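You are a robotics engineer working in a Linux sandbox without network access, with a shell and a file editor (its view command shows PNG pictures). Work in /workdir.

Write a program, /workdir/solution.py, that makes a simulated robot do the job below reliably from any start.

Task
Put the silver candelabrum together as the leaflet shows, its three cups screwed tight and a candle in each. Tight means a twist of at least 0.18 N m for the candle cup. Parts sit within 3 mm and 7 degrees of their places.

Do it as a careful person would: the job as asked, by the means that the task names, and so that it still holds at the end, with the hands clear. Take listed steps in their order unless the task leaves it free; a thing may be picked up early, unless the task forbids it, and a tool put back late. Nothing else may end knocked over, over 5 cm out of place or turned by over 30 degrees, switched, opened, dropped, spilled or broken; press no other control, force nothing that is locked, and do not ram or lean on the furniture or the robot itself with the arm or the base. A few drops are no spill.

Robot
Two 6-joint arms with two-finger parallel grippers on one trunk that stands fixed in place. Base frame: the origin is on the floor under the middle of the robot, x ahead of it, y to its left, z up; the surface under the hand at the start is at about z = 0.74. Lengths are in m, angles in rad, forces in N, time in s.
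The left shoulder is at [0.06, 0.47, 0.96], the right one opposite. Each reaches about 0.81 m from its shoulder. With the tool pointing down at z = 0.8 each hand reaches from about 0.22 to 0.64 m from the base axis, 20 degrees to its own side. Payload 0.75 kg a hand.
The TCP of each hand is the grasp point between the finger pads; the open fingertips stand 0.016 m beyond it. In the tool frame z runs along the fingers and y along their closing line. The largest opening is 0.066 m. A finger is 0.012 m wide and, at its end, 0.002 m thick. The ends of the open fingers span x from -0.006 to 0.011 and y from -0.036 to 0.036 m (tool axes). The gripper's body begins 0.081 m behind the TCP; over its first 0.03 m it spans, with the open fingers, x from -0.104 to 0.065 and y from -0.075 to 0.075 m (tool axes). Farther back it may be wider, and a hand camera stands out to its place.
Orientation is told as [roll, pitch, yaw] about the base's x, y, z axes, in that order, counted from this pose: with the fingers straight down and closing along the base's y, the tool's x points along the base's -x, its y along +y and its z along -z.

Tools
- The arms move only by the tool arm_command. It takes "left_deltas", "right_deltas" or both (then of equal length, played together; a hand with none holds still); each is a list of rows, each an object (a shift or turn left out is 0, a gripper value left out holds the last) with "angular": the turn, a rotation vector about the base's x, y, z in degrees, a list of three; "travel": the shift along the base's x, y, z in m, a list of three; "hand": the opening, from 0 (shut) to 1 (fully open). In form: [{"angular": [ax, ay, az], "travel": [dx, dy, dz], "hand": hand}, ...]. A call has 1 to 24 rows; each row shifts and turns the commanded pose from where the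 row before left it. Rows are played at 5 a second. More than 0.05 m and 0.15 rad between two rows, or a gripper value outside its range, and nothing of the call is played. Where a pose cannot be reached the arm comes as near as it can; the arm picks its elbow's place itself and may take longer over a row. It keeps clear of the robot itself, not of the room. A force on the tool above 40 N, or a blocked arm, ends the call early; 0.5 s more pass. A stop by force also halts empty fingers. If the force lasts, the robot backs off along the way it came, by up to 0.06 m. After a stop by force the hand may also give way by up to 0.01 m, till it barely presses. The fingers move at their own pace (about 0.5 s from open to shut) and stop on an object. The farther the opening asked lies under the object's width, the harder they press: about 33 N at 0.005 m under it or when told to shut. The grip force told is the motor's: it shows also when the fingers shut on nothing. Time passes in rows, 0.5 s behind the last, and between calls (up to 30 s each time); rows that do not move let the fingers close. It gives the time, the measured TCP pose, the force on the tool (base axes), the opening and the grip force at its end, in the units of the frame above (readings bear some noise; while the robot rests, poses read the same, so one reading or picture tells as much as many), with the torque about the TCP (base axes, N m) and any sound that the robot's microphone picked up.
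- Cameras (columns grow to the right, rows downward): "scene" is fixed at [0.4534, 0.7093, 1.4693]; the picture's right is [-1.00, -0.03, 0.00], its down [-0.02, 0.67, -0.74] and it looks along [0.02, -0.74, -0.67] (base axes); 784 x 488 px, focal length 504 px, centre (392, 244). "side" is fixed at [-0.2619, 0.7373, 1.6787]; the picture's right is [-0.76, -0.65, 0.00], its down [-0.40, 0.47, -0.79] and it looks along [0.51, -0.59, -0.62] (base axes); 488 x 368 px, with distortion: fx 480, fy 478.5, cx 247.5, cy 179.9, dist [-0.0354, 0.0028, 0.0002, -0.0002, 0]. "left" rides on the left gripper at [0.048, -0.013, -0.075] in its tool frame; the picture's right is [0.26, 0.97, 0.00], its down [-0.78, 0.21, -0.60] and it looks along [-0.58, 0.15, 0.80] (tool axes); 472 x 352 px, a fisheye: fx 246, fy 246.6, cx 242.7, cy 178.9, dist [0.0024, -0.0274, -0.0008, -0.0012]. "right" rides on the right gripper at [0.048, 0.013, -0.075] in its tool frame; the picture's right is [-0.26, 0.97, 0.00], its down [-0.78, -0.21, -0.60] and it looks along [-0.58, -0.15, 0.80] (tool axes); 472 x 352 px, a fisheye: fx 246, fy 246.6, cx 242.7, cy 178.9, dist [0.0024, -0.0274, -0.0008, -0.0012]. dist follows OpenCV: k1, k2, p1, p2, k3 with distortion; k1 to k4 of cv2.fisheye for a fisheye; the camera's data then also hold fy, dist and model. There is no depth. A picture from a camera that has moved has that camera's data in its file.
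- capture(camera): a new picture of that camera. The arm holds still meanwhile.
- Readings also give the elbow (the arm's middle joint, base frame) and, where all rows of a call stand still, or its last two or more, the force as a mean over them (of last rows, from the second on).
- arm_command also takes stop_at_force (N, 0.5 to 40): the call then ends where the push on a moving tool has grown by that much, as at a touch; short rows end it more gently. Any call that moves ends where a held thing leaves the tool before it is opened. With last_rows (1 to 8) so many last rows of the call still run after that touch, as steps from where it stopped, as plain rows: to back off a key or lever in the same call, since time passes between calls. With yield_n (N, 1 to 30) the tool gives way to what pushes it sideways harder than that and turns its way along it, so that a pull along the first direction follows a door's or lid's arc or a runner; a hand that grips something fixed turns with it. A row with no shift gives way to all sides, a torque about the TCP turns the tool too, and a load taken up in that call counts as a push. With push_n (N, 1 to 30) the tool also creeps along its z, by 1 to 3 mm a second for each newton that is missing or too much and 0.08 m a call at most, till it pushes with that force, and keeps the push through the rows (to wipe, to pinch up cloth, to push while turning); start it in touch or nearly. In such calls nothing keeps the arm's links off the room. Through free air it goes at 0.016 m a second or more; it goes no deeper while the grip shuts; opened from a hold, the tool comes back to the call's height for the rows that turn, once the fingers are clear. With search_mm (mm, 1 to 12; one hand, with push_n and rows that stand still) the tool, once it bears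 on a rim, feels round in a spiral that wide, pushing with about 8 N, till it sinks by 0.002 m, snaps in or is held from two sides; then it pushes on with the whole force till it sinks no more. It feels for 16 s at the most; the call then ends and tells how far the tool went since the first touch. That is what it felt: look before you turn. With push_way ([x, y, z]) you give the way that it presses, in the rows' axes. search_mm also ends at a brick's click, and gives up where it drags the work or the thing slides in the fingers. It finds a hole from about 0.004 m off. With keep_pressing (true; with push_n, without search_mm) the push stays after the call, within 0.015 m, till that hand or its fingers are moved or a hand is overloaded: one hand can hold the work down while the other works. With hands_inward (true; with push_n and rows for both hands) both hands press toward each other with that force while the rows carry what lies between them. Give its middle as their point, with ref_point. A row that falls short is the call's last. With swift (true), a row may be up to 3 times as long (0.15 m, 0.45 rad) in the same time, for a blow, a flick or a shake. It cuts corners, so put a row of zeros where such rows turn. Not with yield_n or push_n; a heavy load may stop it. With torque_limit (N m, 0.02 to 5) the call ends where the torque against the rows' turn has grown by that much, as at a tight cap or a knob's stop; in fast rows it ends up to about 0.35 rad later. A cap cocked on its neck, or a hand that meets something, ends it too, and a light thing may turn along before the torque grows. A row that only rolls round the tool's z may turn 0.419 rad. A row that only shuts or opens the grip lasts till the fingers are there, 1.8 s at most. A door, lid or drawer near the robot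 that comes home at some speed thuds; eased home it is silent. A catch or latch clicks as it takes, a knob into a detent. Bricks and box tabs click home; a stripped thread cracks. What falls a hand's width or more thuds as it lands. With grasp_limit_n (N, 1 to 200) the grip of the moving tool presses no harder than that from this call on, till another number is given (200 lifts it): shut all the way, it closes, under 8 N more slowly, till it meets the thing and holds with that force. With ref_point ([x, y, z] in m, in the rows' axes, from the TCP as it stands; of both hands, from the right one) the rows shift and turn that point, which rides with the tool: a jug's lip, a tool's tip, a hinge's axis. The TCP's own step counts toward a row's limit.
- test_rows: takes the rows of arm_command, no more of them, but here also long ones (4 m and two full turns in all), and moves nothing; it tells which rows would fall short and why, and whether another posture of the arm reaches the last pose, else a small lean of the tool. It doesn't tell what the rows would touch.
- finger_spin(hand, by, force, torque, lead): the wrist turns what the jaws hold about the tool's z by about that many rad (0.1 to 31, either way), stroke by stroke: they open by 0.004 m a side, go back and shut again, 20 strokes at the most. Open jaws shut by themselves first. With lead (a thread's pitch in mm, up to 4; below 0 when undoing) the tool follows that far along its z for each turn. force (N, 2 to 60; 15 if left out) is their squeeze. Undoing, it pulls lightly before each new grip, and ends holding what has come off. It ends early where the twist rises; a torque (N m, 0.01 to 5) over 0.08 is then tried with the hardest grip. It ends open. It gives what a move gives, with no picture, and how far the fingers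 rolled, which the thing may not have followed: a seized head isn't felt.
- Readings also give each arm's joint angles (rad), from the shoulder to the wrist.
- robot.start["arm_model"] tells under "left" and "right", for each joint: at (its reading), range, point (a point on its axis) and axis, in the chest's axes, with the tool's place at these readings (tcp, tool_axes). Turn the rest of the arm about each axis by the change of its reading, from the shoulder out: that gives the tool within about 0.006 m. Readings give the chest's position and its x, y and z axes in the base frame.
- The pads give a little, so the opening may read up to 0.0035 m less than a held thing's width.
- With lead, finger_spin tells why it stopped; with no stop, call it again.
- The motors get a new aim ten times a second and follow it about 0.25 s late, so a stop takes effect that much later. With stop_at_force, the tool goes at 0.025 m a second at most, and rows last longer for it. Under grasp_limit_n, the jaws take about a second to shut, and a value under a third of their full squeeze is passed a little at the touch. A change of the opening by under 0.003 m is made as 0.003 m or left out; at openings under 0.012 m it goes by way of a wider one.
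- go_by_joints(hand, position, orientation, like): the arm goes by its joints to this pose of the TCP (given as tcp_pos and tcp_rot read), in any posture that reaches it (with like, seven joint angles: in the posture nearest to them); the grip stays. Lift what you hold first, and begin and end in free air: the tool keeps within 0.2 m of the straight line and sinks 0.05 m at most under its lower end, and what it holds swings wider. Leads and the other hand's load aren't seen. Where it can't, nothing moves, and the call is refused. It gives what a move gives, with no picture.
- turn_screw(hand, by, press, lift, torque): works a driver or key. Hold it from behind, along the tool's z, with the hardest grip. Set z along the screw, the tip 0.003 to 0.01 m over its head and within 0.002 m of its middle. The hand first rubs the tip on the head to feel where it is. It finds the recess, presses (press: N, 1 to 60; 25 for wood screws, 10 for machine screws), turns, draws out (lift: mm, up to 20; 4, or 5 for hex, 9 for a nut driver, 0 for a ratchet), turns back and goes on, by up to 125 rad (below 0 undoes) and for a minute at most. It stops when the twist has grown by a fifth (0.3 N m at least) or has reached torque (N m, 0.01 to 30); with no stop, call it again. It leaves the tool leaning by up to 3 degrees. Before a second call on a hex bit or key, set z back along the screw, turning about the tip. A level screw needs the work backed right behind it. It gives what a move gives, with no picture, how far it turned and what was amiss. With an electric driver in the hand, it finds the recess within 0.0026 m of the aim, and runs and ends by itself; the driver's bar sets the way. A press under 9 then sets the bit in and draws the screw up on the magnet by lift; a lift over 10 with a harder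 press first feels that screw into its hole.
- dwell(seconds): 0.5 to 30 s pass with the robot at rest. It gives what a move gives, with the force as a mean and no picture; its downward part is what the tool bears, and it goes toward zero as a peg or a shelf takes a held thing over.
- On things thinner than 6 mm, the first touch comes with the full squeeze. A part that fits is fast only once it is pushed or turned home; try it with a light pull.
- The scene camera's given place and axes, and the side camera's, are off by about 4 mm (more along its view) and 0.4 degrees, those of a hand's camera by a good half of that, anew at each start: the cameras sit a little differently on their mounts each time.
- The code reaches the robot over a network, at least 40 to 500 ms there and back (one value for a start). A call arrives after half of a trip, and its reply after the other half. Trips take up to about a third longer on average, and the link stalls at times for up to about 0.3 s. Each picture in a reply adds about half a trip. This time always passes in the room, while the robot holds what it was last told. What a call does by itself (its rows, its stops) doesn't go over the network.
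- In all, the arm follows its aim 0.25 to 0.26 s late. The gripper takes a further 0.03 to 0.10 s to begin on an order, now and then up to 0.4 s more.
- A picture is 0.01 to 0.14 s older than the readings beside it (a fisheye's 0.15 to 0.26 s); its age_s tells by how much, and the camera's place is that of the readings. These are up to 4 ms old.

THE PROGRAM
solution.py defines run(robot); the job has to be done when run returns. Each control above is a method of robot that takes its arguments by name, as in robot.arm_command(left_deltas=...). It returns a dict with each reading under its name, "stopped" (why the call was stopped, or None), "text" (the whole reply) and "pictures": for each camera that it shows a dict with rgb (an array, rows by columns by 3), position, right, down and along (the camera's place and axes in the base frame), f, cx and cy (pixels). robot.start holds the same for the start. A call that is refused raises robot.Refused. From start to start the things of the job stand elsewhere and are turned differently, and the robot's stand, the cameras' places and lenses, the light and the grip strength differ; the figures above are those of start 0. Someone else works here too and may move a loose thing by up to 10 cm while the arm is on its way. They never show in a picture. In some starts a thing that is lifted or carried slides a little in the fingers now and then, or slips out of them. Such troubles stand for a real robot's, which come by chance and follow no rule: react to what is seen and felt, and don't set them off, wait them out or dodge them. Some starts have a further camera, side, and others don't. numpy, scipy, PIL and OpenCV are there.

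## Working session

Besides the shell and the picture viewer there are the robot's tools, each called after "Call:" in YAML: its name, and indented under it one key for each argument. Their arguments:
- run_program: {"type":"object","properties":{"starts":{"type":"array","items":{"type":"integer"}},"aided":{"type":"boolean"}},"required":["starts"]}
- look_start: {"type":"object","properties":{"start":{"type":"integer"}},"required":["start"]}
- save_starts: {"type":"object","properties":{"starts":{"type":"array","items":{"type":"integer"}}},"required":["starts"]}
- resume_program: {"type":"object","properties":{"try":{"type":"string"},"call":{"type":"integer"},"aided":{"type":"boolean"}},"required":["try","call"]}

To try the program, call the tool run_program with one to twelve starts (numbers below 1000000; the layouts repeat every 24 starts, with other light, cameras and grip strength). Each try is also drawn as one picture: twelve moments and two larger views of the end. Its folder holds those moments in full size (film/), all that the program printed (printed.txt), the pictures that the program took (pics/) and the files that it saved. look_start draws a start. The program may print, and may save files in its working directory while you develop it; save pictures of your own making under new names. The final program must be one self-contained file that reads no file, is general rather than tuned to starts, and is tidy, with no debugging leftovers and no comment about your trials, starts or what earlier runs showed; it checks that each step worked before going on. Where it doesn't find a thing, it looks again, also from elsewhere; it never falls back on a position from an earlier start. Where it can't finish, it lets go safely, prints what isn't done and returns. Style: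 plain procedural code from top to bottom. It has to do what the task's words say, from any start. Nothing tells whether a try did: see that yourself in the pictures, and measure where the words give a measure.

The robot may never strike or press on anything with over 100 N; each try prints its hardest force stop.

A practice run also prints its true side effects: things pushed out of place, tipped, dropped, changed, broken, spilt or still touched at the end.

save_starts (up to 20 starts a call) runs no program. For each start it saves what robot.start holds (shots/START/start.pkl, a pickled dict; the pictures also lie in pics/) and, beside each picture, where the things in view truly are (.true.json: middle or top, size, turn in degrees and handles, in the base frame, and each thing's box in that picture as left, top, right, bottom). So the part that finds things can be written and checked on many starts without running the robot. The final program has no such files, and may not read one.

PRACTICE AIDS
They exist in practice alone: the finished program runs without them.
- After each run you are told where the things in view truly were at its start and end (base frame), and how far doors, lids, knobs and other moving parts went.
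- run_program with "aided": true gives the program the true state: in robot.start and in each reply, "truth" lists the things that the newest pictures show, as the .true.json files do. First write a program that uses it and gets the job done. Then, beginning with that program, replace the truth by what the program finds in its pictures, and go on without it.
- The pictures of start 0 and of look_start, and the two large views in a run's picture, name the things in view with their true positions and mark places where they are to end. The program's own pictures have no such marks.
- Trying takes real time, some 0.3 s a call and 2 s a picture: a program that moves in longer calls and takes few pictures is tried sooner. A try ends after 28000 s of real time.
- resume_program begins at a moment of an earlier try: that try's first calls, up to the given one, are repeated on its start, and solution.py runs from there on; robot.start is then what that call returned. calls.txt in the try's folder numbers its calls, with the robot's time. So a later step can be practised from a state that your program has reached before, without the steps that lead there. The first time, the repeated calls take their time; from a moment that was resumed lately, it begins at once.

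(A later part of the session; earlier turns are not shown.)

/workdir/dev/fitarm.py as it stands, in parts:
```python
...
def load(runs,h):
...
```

View /workdir/runs/034_start100/film.png

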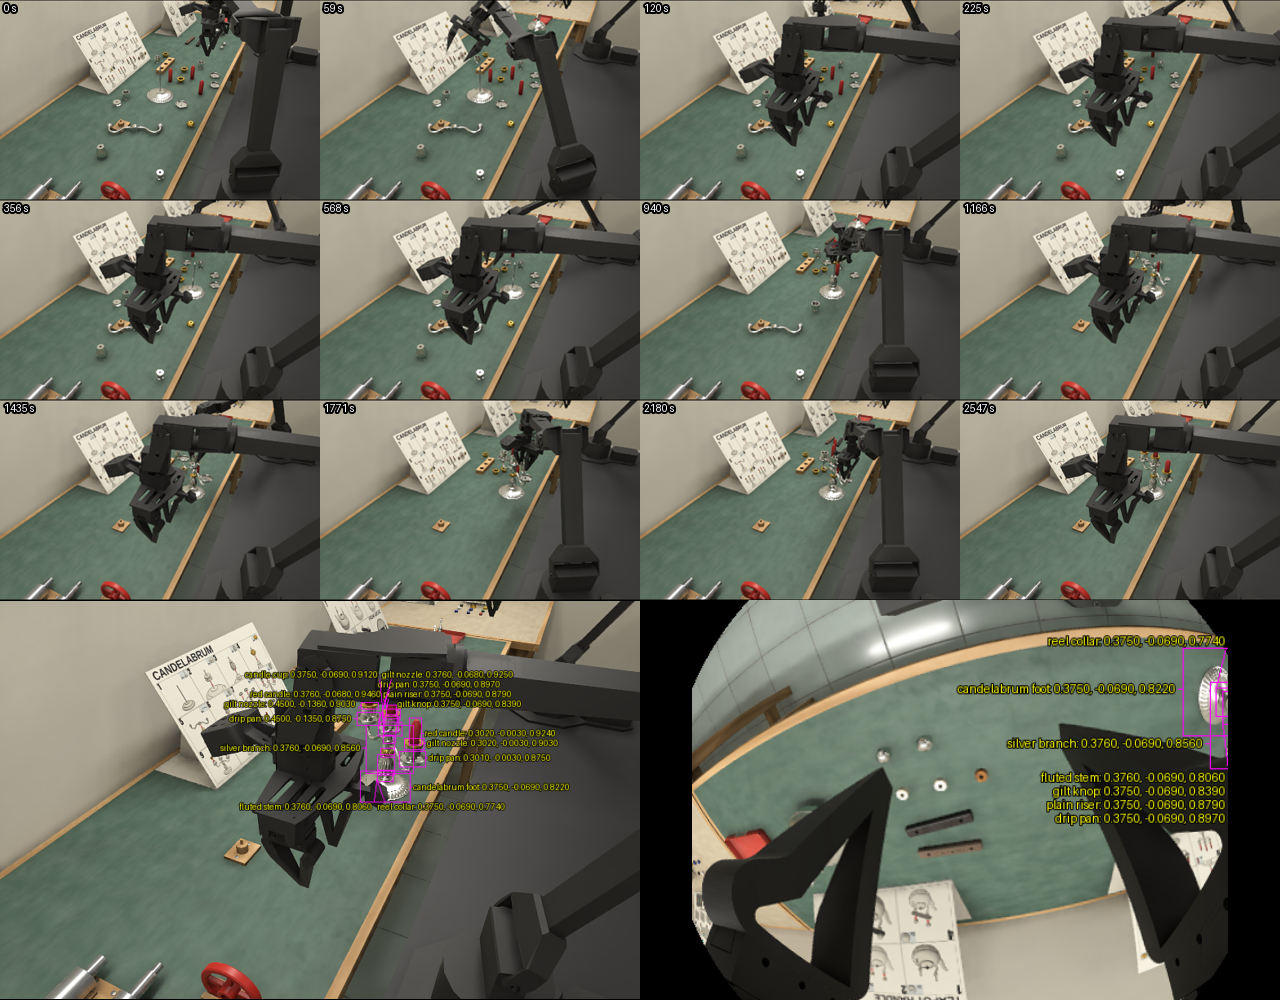

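```bash
cd /workdir && grep -n -i -v -E "^[0-9]+ [0-9.]+ s (arm_command|capture|go_by_joints|test_rows|dwell)$" runs/034_start100/calls.txt | head -20; ls runs/034_start100/pics | wc -l; ls runs/034_start100/pics | tail -30; grep -n "Tight:\|Mounted:\|Starting over" solution.py
```

```text
434
922_right.json
922_right.png
924_right.json
924_right.png
927_right.json
927_right.png
929_right.json
929_right.png
931_right.json
931_right.png
933_right.json
933_right.png
935_right.json
935_right.png
937_right.json
937_right.png
940_right.json
940_right.png
942_right.json
942_right.png
944_right.json
944_right.png
948_left.json
948_left.png
956_left.json
956_left.png
958_left.json
958_left.png
960_left.json
960_left.png
1855:    print("Mounted: %s on socket %d" % state["unsure"])
1976:    print("Tight: cup on socket %d, twist read %.2f N m" % (index, peak))
2189:            print("Starting over:", mishap)
```

```bash
cd /workdir && python3 - <<'E'
from PIL import Image, ImageDraw
import glob,os
runs=['033_start78','033_start80','033_start111','033_start89','033_start118','033_start72','034_start105','034_start97','034_start98','034_start100','034_start110','034_start116']
for r in runs:
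    f=sorted(glob.glob(f'runs/{r}/film/*.png'))[-1]
    p=sorted(glob.glob(f'runs/{r}/pics/*.png'))
    print(r,f,Image.open(f).size,len(p),[os.path.basename(x) for x in p[-3:]])
E
```

```text
033_start78 runs/033_start78/film/11_1705s.png (640, 400) 142 ['944_right.png', '946_right.png', '959_right.png']
033_start80 runs/033_start80/film/11_1612s.png (640, 400) 142 ['959_left.png', '961_left.png', '971_left.png']
033_start111 runs/033_start111/film/11_2298s.png (640, 400) 272 ['980_right.png', '992_right.png', '994_right.png']
033_start89 runs/033_start89/film/11_1693s.png (640, 400) 169 ['990_right.png', '992_right.png', '994_right.png']
033_start118 runs/033_start118/film/11_1871s.png (640, 400) 150 ['973_right.png', '983_right.png', '987_right.png']
033_start72 runs/033_start72/film/11_2564s.png (640, 400) 314 ['924_right.png', '926_right.png', '999_right.png']
034_start105 runs/034_start105/film/11_1957s.png (640, 400) 208 ['961_right.png', '964_right.png', '995_right.png']
034_start97 runs/034_start97/film/11_2075s.png (640, 400) 190 ['989_right.png', '991_right.png', '994_right.png']
034_start98 runs/034_start98/film/11_1858s.png (640, 400) 185 ['993_right.png', '995_right.png', '997_right.png']
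034_start100 runs/034_start100/film/11_2547s.png (640, 400) 217 ['956_left.png', '958_left.png', '960_left.png']
034_start110 runs/034_start110/film/11_1650s.png (640, 400) 141 ['959_right.png', '961_right.png', '974_right.png']
034_start116 runs/034_start116/film/11_2129s.png (640, 400) 171 ['992_right.png', '994_right.png', '996_right.png']
```

```bash
cd /workdir && python3 - <<'E'
from PIL import Image, ImageDraw
import glob,os
runs=['033_start78','033_start80','033_start111','033_start89','033_start118','033_start72','034_start105','034_start97','034_start98','034_start100','034_start110','034_start116']
W=Image.new('RGB',(4*472,3*352))
for i,r in enumerate(runs):
    p=sorted(glob.glob(f'runs/{r}/pics/*.png'),key=lambda x:int(os.path.basename(x).split('_')[0]))
    im=Image.open(p[-1]).convert('RGB').resize((472,352))
    d=ImageDraw.Draw(im); d.text((4,4),r+' '+os.path.basename(p[-1]),fill=(255,255,0))
    W.paste(im,((i%4)*472,(i//4)*352))
    print(r,[os.path.basename(x) for x in p[-4:]], open(f'runs/{r}/calls.txt').read().split('\n')[-2])
W.save('v/a.png')
E
sed -n 2080,2194p solution.py
```

```text
033_start78 ['942_right.png', '944_right.png', '946_right.png', '959_right.png'] 901 1704.8 s arm_command
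033_start80 ['956_left.png', '959_left.png', '961_left.png', '971_left.png'] 913 1611.8 s arm_command
033_start111 ['1283_left.png', '1285_left.png', '1287_left.png', '1297_left.png'] 1236 2297.8 s arm_command
033_start89 ['990_right.png', '992_right.png', '994_right.png', '1005_right.png'] 947 1692.7 s arm_command
033_start118 ['1024_right.png', '1026_right.png', '1028_right.png', '1041_right.png'] 979 1870.5 s arm_command
033_start72 ['1448_left.png', '1450_left.png', '1452_left.png', '1463_left.png'] 1397 2563.6 s arm_command
034_start105 ['1170_left.png', '1172_left.png', '1174_left.png', '1184_left.png'] 1124 1957.2 s arm_command
034_start97 ['1152_right.png', '1154_right.png', '1156_right.png', '1166_right.png'] 1104 2075.3 s arm_command
034_start98 ['1050_right.png', '1052_right.png', '1054_right.png', '1065_right.png'] 1006 1858.2 s arm_command
034_start100 ['1199_right.png', '1201_right.png', '1203_right.png', '1215_right.png'] 1151 2546.8 s arm_command
034_start110 ['957_right.png', '959_right.png', '961_right.png', '974_right.png'] 916 1650.0 s arm_command
034_start116 ['1023_right.png', '1025_right.png', '1028_right.png', '1040_right.png'] 978 2129.2 s arm_command
        for foot in find_parts(views, {"foot": 1}, least):
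            missing = take_stock(views, foot, least)
            if state["unsure"] and unsure_part_mounted(views):
                count_as_mounted()
                missing = take_stock(views, foot, least)
        if missing == []:
            break
    if missing is None:
        raise RuntimeError("the foot isn't to be seen")
    if state["unsure"] and state["unsure"][0] in missing:
        count_as_mounted()
    if "room" not in state:
        map_room(views, state["loose"] + [state["foot"]])


def set_up_foot():
    """Slide the foot to a building site; it is too heavy to lift at arm's length."""
    choose_site()
    for _ in range(14):
        if gap(state["foot"]["p"], state["sockets"][0]) < 0.025:
            set_sockets(state["foot"]["p"], state["heading"])
            return
        move = next_slide(state["foot"])
        if move is None:
            break
        move_part(*move)
    raise RuntimeError("the foot's way to the building site can't be cleared")


def clear_site():
    """Move the parts that are needed later out from under where the branch will be."""
    for _ in range(10):
        near = [p for p in state["loose"] if p["kind"] in ORDER[4:] and gap(p["p"], state["sockets"][0]) < SWEEP]
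        move = next(filter(None, (next_relay(part, 0) for part in near)), None)
        if move is None:
            break
        move_part(*move)


def lay_out(kind):
    """Move the parts of a kind that can't go straight to their sockets to where they can. Returns the pairing."""
    for _ in range(8):
        pairs = assignment(kind)
        moves = (next_relay(part, index) or kind == "branch" and next_slide(part)
                 for part, index, plan in pairs if plan["total"] == np.inf)
        move = next(filter(None, moves), None)
        if move is None:
            return pairs
        move_part(*move)
    return assignment(kind)


def assemble():
    """Mount what is left, in the leaflet's order."""
    for index in sockets("cup"):
        if ("cup", index) in state["done"] and index not in state["tight"]:
            retighten(index)
    square_up()
    if ("branch", 0) not in state["done"]:
        clear_site()
    for kind in dict.fromkeys(kind for kind, _ in places_left()):
        lay_out(kind)
    for kind, _ in places_left():
        pairs = lay_out(kind)
        if not pairs or pairs[0][2]["total"] == np.inf:
            raise RuntimeError("a " + kind + " is missing or out of reach")
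        mount(*pairs[0])
        square_up()


def free_hand(arm):
    """Put back what a hand holds, or else loosen its fingers."""
    pick, state["holding"] = state["holding"], None
    if pick and opening(arm) > 0.005:
        pick["width"], lowest = opening(arm), carried(arm, pick["held"]["p"])[2]
        rise_to(arm, tool(arm)[0][2] + max(TABLE + ROD_TOP + 0.04 - lowest, 0.03))
        set_down(pick, *pick["source"])
    else:
        set_fingers(arm, max(opening(arm), min(state["open"], opening(arm) + 0.02)), 200)


def make_safe():
    """After a mishap: put back what is held, free the fingers and park."""
    for arm in ARMS:
        take_over(arm)
    for arm in sorted(ARMS, key=lambda a: not state["holding"] or state["holding"]["arm"] != a):
        if np.abs(read_joints(arm) - parking(arm)).max() > 0.1:
            free_hand(arm)
            rise_to(arm, tool(arm)[0][2] + 0.06)
            rise_to(arm, 1.0)
            follow(arm, joint_line(arm, read_joints(arm), parking(arm)), OPEN)


def run(robot):
    state.clear()
    state.update(robot=robot, reply=robot.start, aim={}, mat={}, error={arm: np.zeros(17) for arm in ARMS},
                 pull={arm: np.array([STICTION, -STICTION]) for arm in ARMS}, holding=None, open=OPEN,
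                 done=[], unsure=None, tight=set(), doubted=[], tried=[], corrected=[])
    for _ in range(16):
        try:
            make_safe()
            look_around()
            if not state["done"]:
                set_up_foot()
            assemble()
            for arm in ARMS:
                park(arm)
            return
        except (RuntimeError, robot.Refused) as mishap:
            print("Starting over:", mishap)
    try:
        make_safe()
    except (RuntimeError, robot.Refused) as mishap:
        print("The hands aren't parked:", mishap)
    print("Not mounted:", [kind for kind, _ in places_left()], "- cups not tight:", 3 - len(state["tight"]))
```

View /workdir/v/a.png

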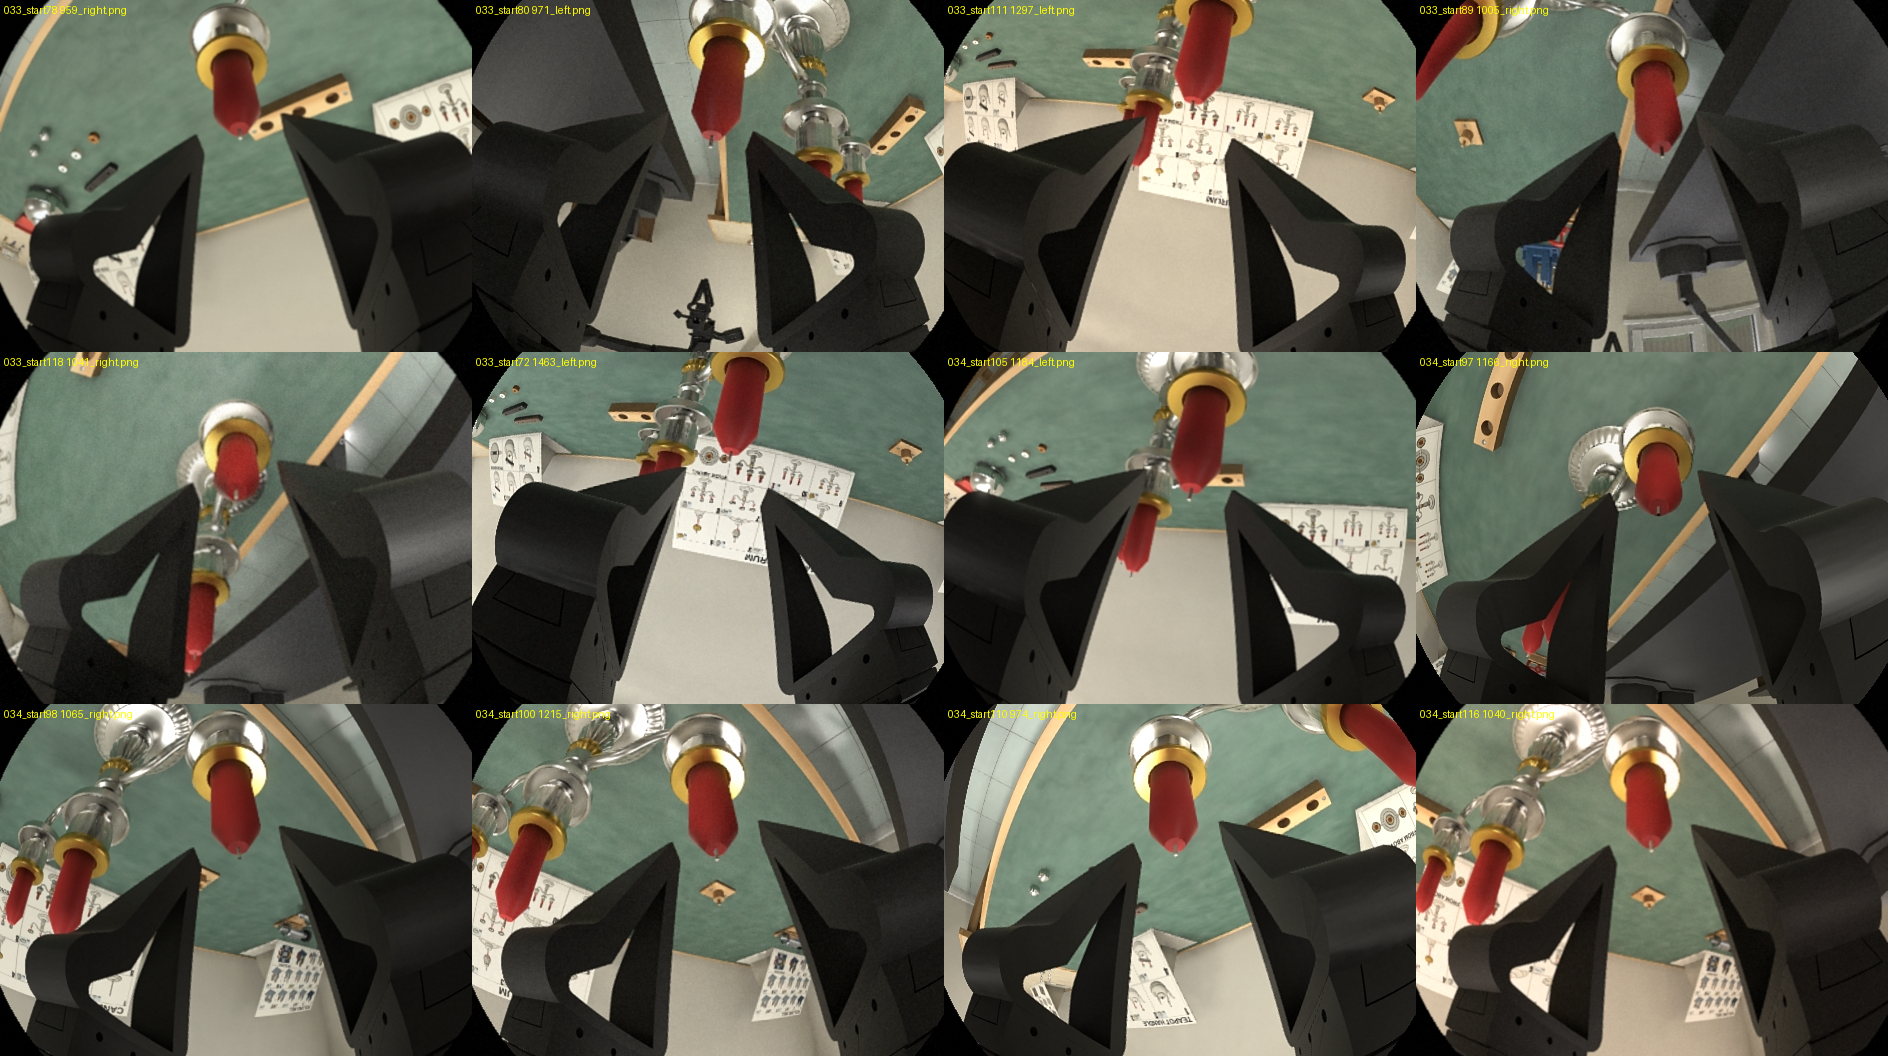

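```bash
cd /workdir && ls runs/034_start100/pics/*.png | xargs -n1 basename | sort -n | tr '\n' ' ' | fold -w 200 | tail -8; echo; awk '$1>=700 && $1<=960 && $4!="arm_command"{printf "%s:%s:%s ",$1,$2,$4}' runs/034_start100/calls.txt | fold -w 200; grep -n "def screw_\|def retighten\|def release_cup\|def tighten\|def mount\|def count_as" solution.py
```

```text
62_left.png 469_left.png 471_left.png 473_left.png 488_left.png 490_left.png 493_left.png 502_left.png 504_left.png 506_left.png 521_left.png 526_right.png 533_right.png 535_right.png 538_right.png 55
1_right.png 553_right.png 560_right.png 562_right.png 564_right.png 573_right.png 575_right.png 587_right.png 589_right.png 591_right.png 599_right.png 602_right.png 609_right.png 611_right.png 613_ri
ght.png 689_right.png 710_right.png 715_right.png 717_right.png 719_right.png 728_right.png 730_right.png 732_right.png 808_right.png 824_right.png 829_left.png 838_left.png 840_left.png 843_left.png 
866_left.png 877_left.png 879_left.png 881_left.png 883_left.png 885_left.png 887_left.png 889_left.png 893_left.png 895_left.png 897_left.png 899_left.png 901_left.png 903_left.png 905_left.png 907_l
eft.png 909_left.png 912_right.png 914_right.png 916_right.png 918_right.png 920_right.png 922_right.png 924_right.png 927_right.png 929_right.png 931_right.png 933_right.png 935_right.png 937_right.p
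ng 940_right.png 942_right.png 944_right.png 948_left.png 956_left.png 958_left.png 960_left.png 1026_left.png 1043_left.png 1048_right.png 1059_right.png 1061_right.png 1063_right.png 1072_right.png 
1074_right.png 1084_right.png 1086_right.png 1088_right.png 1101_right.png 1103_right.png 1113_right.png 1115_right.png 1117_right.png 1128_right.png 1131_right.png 1143_right.png 1145_right.png 1147_
right.png 1160_right.png 1163_right.png 1172_right.png 1174_right.png 1176_right.png 1185_right.png 1189_right.png 1199_right.png 1201_right.png 1203_right.png 1215_right.png 
706:1611.5:go_by_joints 716:1632.9:go_by_joints 728:1656.5:go_by_joints 737:1676.2:go_by_joints 745:1694.6:go_by_joints 748:1700.5:capture 760:1727.2:go_by_joints 764:1733.0:capture 769:1747.8:capture
 778:1763.4:capture 780:1767.9:capture 782:1771.4:capture 801:1800.7:go_by_joints 802:1801.9:go_by_joints 805:1808.8:capture 816:1834.9:capture 818:1839.4:capture 820:1844.1:capture 822:1848.0:capture
 824:1851.5:capture 826:1855.2:capture 828:1859.3:capture 831:1867.5:capture 833:1871.4:capture 835:1875.3:capture 837:1879.6:capture 839:1885.3:capture 841:1889.0:capture 843:1893.3:capture 845:1896.
4:capture 847:1900.7:capture 850:1908.0:capture 852:1912.5:capture 854:1917.2:capture 856:1921.1:capture 858:1924.6:capture 860:1928.3:capture 862:1932.4:capture 865:1940.5:capture 867:1944.5:capture 
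869:1948.3:capture 871:1952.7:capture 873:1958.4:capture 875:1962.1:capture 877:1966.4:capture 879:1969.5:capture 881:1973.8:capture 885:2006.1:capture 893:2020.4:capture 895:2024.9:capture 897:2028.4
:capture 917:2064.3:go_by_joints 926:2081.5:go_by_joints 934:2098.2:go_by_joints 942:2114.6:go_by_joints 950:2130.5:go_by_joints 959:2149.8:go_by_joints 1280:def mounting(pick, index, obstacles):
1854:def count_as_mounted():
1860:def mount(part, index, plan):
1925:def release_cup(arm, level):
1945:def tighten(arm, index, centre, proud, briskly):
1980:def screw_on(pick, index):
2009:def retighten(index):
```

```bash
cd /workdir && sed -n 1845,2060p solution.py
```

```text
        if pick["grip"][0][0] == "faces" and not glide(arm, p - 0.04 * unit(spot(axes[:, 2], 0)), axes, 0.006):
            command(arm, [{"travel": (-0.008 * unit(spot(axes[:, 2], 0))).tolist()}] * 5)
        return look_at_branch(arm) > 0.22
    rise_to(arm, part["p"][2] + over_part + 0.04, rest=2)
    seen = on_seat([take_view(arm)], kind, index)
    rise_to(arm, max(part["p"][2] + height(kind), state["sockets"][index][2] + ROD_TOP) + 0.04)
    return seen or on_seat(look_at(arm, middle(part), np.r_[world_now(), posts(part)]), kind, index)


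def count_as_mounted():
    print("Mounted: %s on socket %d" % state["unsure"])
    state["done"].append(state["unsure"])
    state["unsure"] = None


def mount(part, index, plan):
    kind, goal = part["kind"], plan["goal"]
    pick = take(part, plan)
    for tap in TAPS:
        mouth = sight(pick, index, goal)
        x, y, _ = mouth - true_camera(pick["arm"], read_joints(pick["arm"]))[0]
        if pick["grip"][0][0] == "faces" and pick["held"]["p"][2] < 0.0175:
            raise RuntimeError("the fingers cover the branch's bore")
        if put_on(pick, index, goal, mouth + rot_z(np.arctan2(y, x))[:, :2] @ tap):
            break
        rise_to(pick["arm"], tool(pick["arm"])[0][2] + HOVER + 0.008)
    else:
        raise RuntimeError("the " + kind + " won't go on")
    if kind == "branch":
        set_sockets(state["sockets"][0], np.arctan2(goal[1, 0], goal[0, 0]))
    state["unsure"] = kind, index
    if kind == "cup":
        screw_on(pick, index)
    else:
        slide_home(pick, index)
    if not withdraw(pick, index):
        raise RuntimeError("the " + kind + " isn't to be seen on its seat")
    count_as_mounted()
    if (kind, index) == ("cup", 0):
        look_at_branch(pick["arm"])


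# ---------------------------------------------------------------- screwing

WRIST_RANGE = 2.8
# The twist read at the wrist, friction included, at which a cup is tight with a margin.
TIGHT = 0.3
CUP_PAD = np.array([GRIP["cup"][1], 0, GRIP["cup"][2]])
CUP_OPEN = 0.043
CUP_PROUD = 0.0065
# Below this opening a cup is rolling out from between the pads.
CUP_HELD = 0.0305


def snug(arm):
    """Turn a gripped cup in small steps until it is tight, slips or gets no tighter. Returns the highest twist felt.

    The twist fades once the wrist stands still and its readings are noisy, so it is the mean of two fresh ones.
    """
    readings, felt = [0.0], [0.0]
    while read_joints(arm)[5] < WRIST_RANGE and felt[-1] < TIGHT and opening(arm) > CUP_HELD:
        roll(arm, 0.07)
        readings.append(state["reply"][arm + "_ft_torque"][2])
        felt.append(np.mean(readings[-2:]))
        if felt[-1] < max(felt) - 0.12 or len(readings) > 9 and np.mean(readings[-4:]) < np.mean(readings[-8:-4]) + 0.005:
            break
    return max(felt)


def grip_cup(arm):
    if not 0.029 < set_fingers(arm, 0, 200) < 0.037:
        raise RuntimeError("the cup isn't on its thread")


def bear_down(arm, index):
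    """Press the foot onto the mat through the middle cup, so that it doesn't turn along."""
    if not index:
        command(arm, [{"travel": [0, 0, -0.005]}] * 2)


def release_cup(arm, level):
    """Loosen the fingers, bring them back up to a level should they have slid down into the pan, and open them wide."""
    if opening(arm) < 0.027:
        raise RuntimeError("the cup has slipped from the fingers")
    state["holding"] = None
    follow(arm, [read_joints(arm)], learn=False)
    set_fingers(arm, CUP_OPEN)
    take_over(arm)
    if carried(arm, CUP_PAD)[2] < level - 0.002:
        ease_to(arm, CUP_PAD, spot(carried(arm, CUP_PAD), level))
    set_fingers(arm, OPEN)


def cup_between_fingers(arm, index, centre, proud):
    """Where the hand's camera sees the cup that its open fingers stand round."""
    pose = spot(centre, seated("cup", index)["p"][2] + proud), np.eye(3)
    (p, _), share = locate([take_view(arm)], "cup", pose, shifts_within([0.008, 0.008, 0]), loose([0.002, 0.002, 0.0005]))
    return p if share > 0.25 else centre


def tighten(arm, index, centre, proud, briskly):
    """Turn a cup that stands so far proud of its seat, stroke by stroke, until it is tight. Ends with open fingers.

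    The last turns are slow, since a stop takes effect late.
    """
    seat, peak, stalls = seated("cup", index)["p"][2], 0.0, 0
    for _ in range(18):
        roll(arm, -WRIST_RANGE - read_joints(arm)[5])
        if proud < 0.0025:
            centre = cup_between_fingers(arm, index, centre, 0.0)
        target = spot(centre, seat + proud + GRIP["cup"][0])
        if abs(carried(arm, CUP_PAD)[2] - target[2]) > 0.0015:
            ease_to(arm, CUP_PAD, target)
        line_up(arm, CUP_PAD, target, 0.0007)
        grip_cup(arm)
        before = carried(arm, CUP_PAD)
        bear_down(arm, index)
        free = briskly and roll(arm, 2 * WRIST_RANGE, 0.12 if proud < 0.0025 else 0.41, torque_limit=0.09)
        if free:
            centre = (2 * centre + before + carried(arm, CUP_PAD)) / 4
            proud = max(proud - 0.0009, 0.0)
        else:
            bear_down(arm, index)
            peak = max(peak, snug(arm))
            stalls += peak > 0.15
            briskly = not stalls
        release_cup(arm, target[2])
        if peak >= TIGHT or stalls == 4:
            break
    if peak < TIGHT - 0.04:
        raise RuntimeError("the cup doesn't get tight")
    print("Tight: cup on socket %d, twist read %.2f N m" % (index, peak))
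    state["tight"].add(index)


def screw_on(pick, index):
    """Start a held cup on its thread, turning it about its own axis, and tighten it."""
    arm, point = pick["arm"], pick["held"]["p"]
    centre = carried(arm, point)
    q = plumb(arm, point, centre - UP * 0.003)
    follow(arm, [trimmed(arm, np.r_[q[:5], angle], point, centre) for angle in np.arange(q[5], WRIST_RANGE, 0.14)], learn=False)
    release_cup(arm, seated("cup", index)["p"][2] + CUP_PROUD + GRIP["cup"][0])
    tighten(arm, index, centre, CUP_PROUD, True)
    pick.update(open=OPEN, held=dict(pick["held"], p=CUP_PAD + UP * GRIP["cup"][0]))


def reach_for_cup(index):
    """Bring the nearer hand's open fingers down round a mounted cup. Returns the arm, the cup's place and how proud it stands."""
    cup, obstacles = seated("cup", index), world_now()
    arm = min(ARMS, key=lambda a: gap(SHOULDER[a], cup["p"]))
    axes = attitude(bearing(arm, cup["p"]), 0.0, -WRIST_RANGE + 0.1)
    target = cup["p"] + UP * GRIP["cup"][0]
    park(other(arm))
    views = look_at(arm, target, obstacles)
    travel(arm, joints_for(arm, target + UP * 0.05 - axes @ CUP_PAD, axes, 0.05), OPEN, obstacles)
    (p, _), share = locate(views + [take_view(arm)], "cup", (cup["p"] + UP * 0.003, np.eye(3)),
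                           shifts_within([0.008, 0.008, 0.003]), loose([0.002] * 3))
    if share < 0.22:
        doubt(cup["p"], "the cup isn't where it was")
    proud = float(np.clip(p[2] - cup["p"][2], 0, 0.007))
    come_down(arm, CUP_PAD, spot(p, target[2] + proud), axes, 0.001)
    return arm, p, proud


def retighten(index):
    arm, centre, proud = reach_for_cup(index)
    tighten(arm, index, centre, proud, False)
    look_at_branch(arm)


def square_up():
    """If the branch has swung its bare ends out of reach, turn the candelabrum on by its tight middle cup."""
    for _ in range(3):
        site, heading = state["sockets"][0], state["heading"]
        best = min(HEADINGS, key=lambda h: heading_cost(site, h))
        if 0 not in state["tight"] or len(state["tight"]) == 3 or heading_cost(site, heading) < heading_cost(site, best) + 3:
            return
        arm, _, _ = reach_for_cup(0)
        grip_cup(arm)
        place, before = carried(arm, CUP_PAD), read_joints(arm)[5]
        ease_to(arm, CUP_PAD, place + UP * 0.008, learn=False)
        roll(arm, (heading - best) % np.pi, 0.14, torque_limit=0.25)
        set_sockets(site, heading - read_joints(arm)[5] + before)
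        ease_to(arm, CUP_PAD, spot(carried(arm, CUP_PAD), place[2]), learn=False)
        release_cup(arm, place[2])
        rise_to(arm, tool(arm)[0][2] + 0.05)
        if not on_seat(look_at(arm, middle(seated("cup", 0)), world_now()), "cup", 0):
            raise RuntimeError("the candelabrum has moved")
        look_at_branch(arm)

# ---------------------------------------------------------------- the job

def places_left():
    return [(kind, index) for kind in ORDER for index in sockets(kind) if (kind, index) not in state["done"]]


def take_stock(views, foot, least):
    """Take over where the foot and the mounted branch now are, and find the loose parts. Returns the missing kinds."""
    site = spot(foot["p"], TABLE)
    state["foot"] = dict(foot, p=site)
    if "heading" in state:
        set_sockets(site, state["heading"])
    if ("branch", 0) in state["done"] + [state["unsure"]]:
        set_sockets(site, find_heading(best_views(views, site + UP * SEAT["branch"], 6))[0])
    wanted = Counter(kind for kind, _ in places_left())
    built = [state["foot"]] + [seated(*place) for place in state["done"] + [state["unsure"]] if place]
    state["loose"] = find_parts([blanked(view, built) for view in views], wanted, least)
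    for part, pan in itertools.product(state["loose"], state["corrected"]):
        if part["kind"] == "pan" and overlap(part, pan):
            part.update(pan)
    return list((wanted - Counter(part["kind"] for part in state["loose"])).elements())


def unsure_part_mounted(views):
    """Whether the part that was last put on its socket shows there, while the table doesn't plainly hold one too many."""
    kind, index = state["unsure"]
```

```bash
cd /workdir && awk '$1>=776 && $1<=816' runs/034_start100/calls.txt | tr '\n' ';'; python3 - <<'E'
from PIL import Image, ImageDraw
import glob,os,json
r='034_start100'
names=['829_left','838_left','840_left','843_left','866_left','877_left','948_left','956_left','960_left','1026_left','1043_left','824_right']
W=Image.new('RGB',(4*472,3*352))
for i,n in enumerate(names):
    im=Image.open(f'runs/{r}/pics/{n}.png').convert('RGB').resize((472,352))
    d=ImageDraw.Draw(im); d.text((4,4),n,fill=(255,255,0))
    W.paste(im,((i%4)*472,(i//4)*352))
    j=json.load(open(f'runs/{r}/pics/{n}.json')); print(n,j.get('position'),j.get('along'))
W.save('v/a.png')
E
```

```text
776 1759.7 s arm_command;777 1762.9 s arm_command;778 1763.4 s capture;779 1767.4 s arm_command;780 1767.9 s capture;781 1770.9 s arm_command;782 1771.4 s capture;783 1773.5 s arm_command;784 1775.5 s arm_command;785 1777.2 s arm_command;786 1778.4 s arm_command;787 1779.6 s arm_command;788 1780.8 s arm_command;789 1782.0 s arm_command;790 1783.2 s arm_command;791 1784.3 s arm_command;792 1786.3 s arm_command;793 1787.5 s arm_command;794 1789.9 s arm_command;795 1791.1 s arm_command;796 1792.3 s arm_command;797 1793.5 s arm_command;798 1794.7 s arm_command;799 1795.8 s arm_command;800 1799.6 s arm_command;801 1800.7 s go_by_joints;802 1801.9 s go_by_joints;803 1804.3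 s arm_command;804 1808.3 s arm_command;805 1808.8 s capture;806 1810.5 s arm_command;807 1812.5 s arm_command;808 1814.3 s arm_command;809 1815.7 s arm_command;810 1817.3 s arm_command;811 1819.7 s arm_command;812 1822.0 s arm_command;813 1825.4 s arm_command;814 1830.4 s arm_command;815 1834.4 s arm_command;816 1834.9 s capture;829_left [0.3488, 0.0741, 0.8866] [0.5841, 0.1047, -0.8049]
838_left [0.2825, -0.0303, 1.0222] [0.4514, 0.3273, -0.8302]
840_left [0.3076, -0.0317, 1.02] [-0.1948, 0.528, -0.8266]
843_left [0.2959, -0.035, 1.0206] [0.158, 0.535, -0.8299]
866_left [0.3465, 0.0792, 0.881] [0.5927, 0.1108, -0.7977]
877_left [0.3265, 0.236, 1.1277] [0.4937, -0.1409, -0.8581]
948_left [0.3697, 0.0452, 0.8872] [0.3107, 0.4697, -0.8263]
956_left [0.2854, -0.0222, 1.0171] [0.4498, 0.3426, -0.8247]
960_left [0.2959, -0.0271, 1.0212] [0.1611, 0.5317, -0.8314]
1026_left [0.3163, -0.0484, 0.9793] [-0.2292, 0.5112, -0.8284]
1043_left [0.3439, 0.001, 1.0163] [-0.6038, -0.0886, -0.7923]
824_right [0.4549, -0.0946, 1.0202] [0.0071, -0.5463, -0.8375]
```

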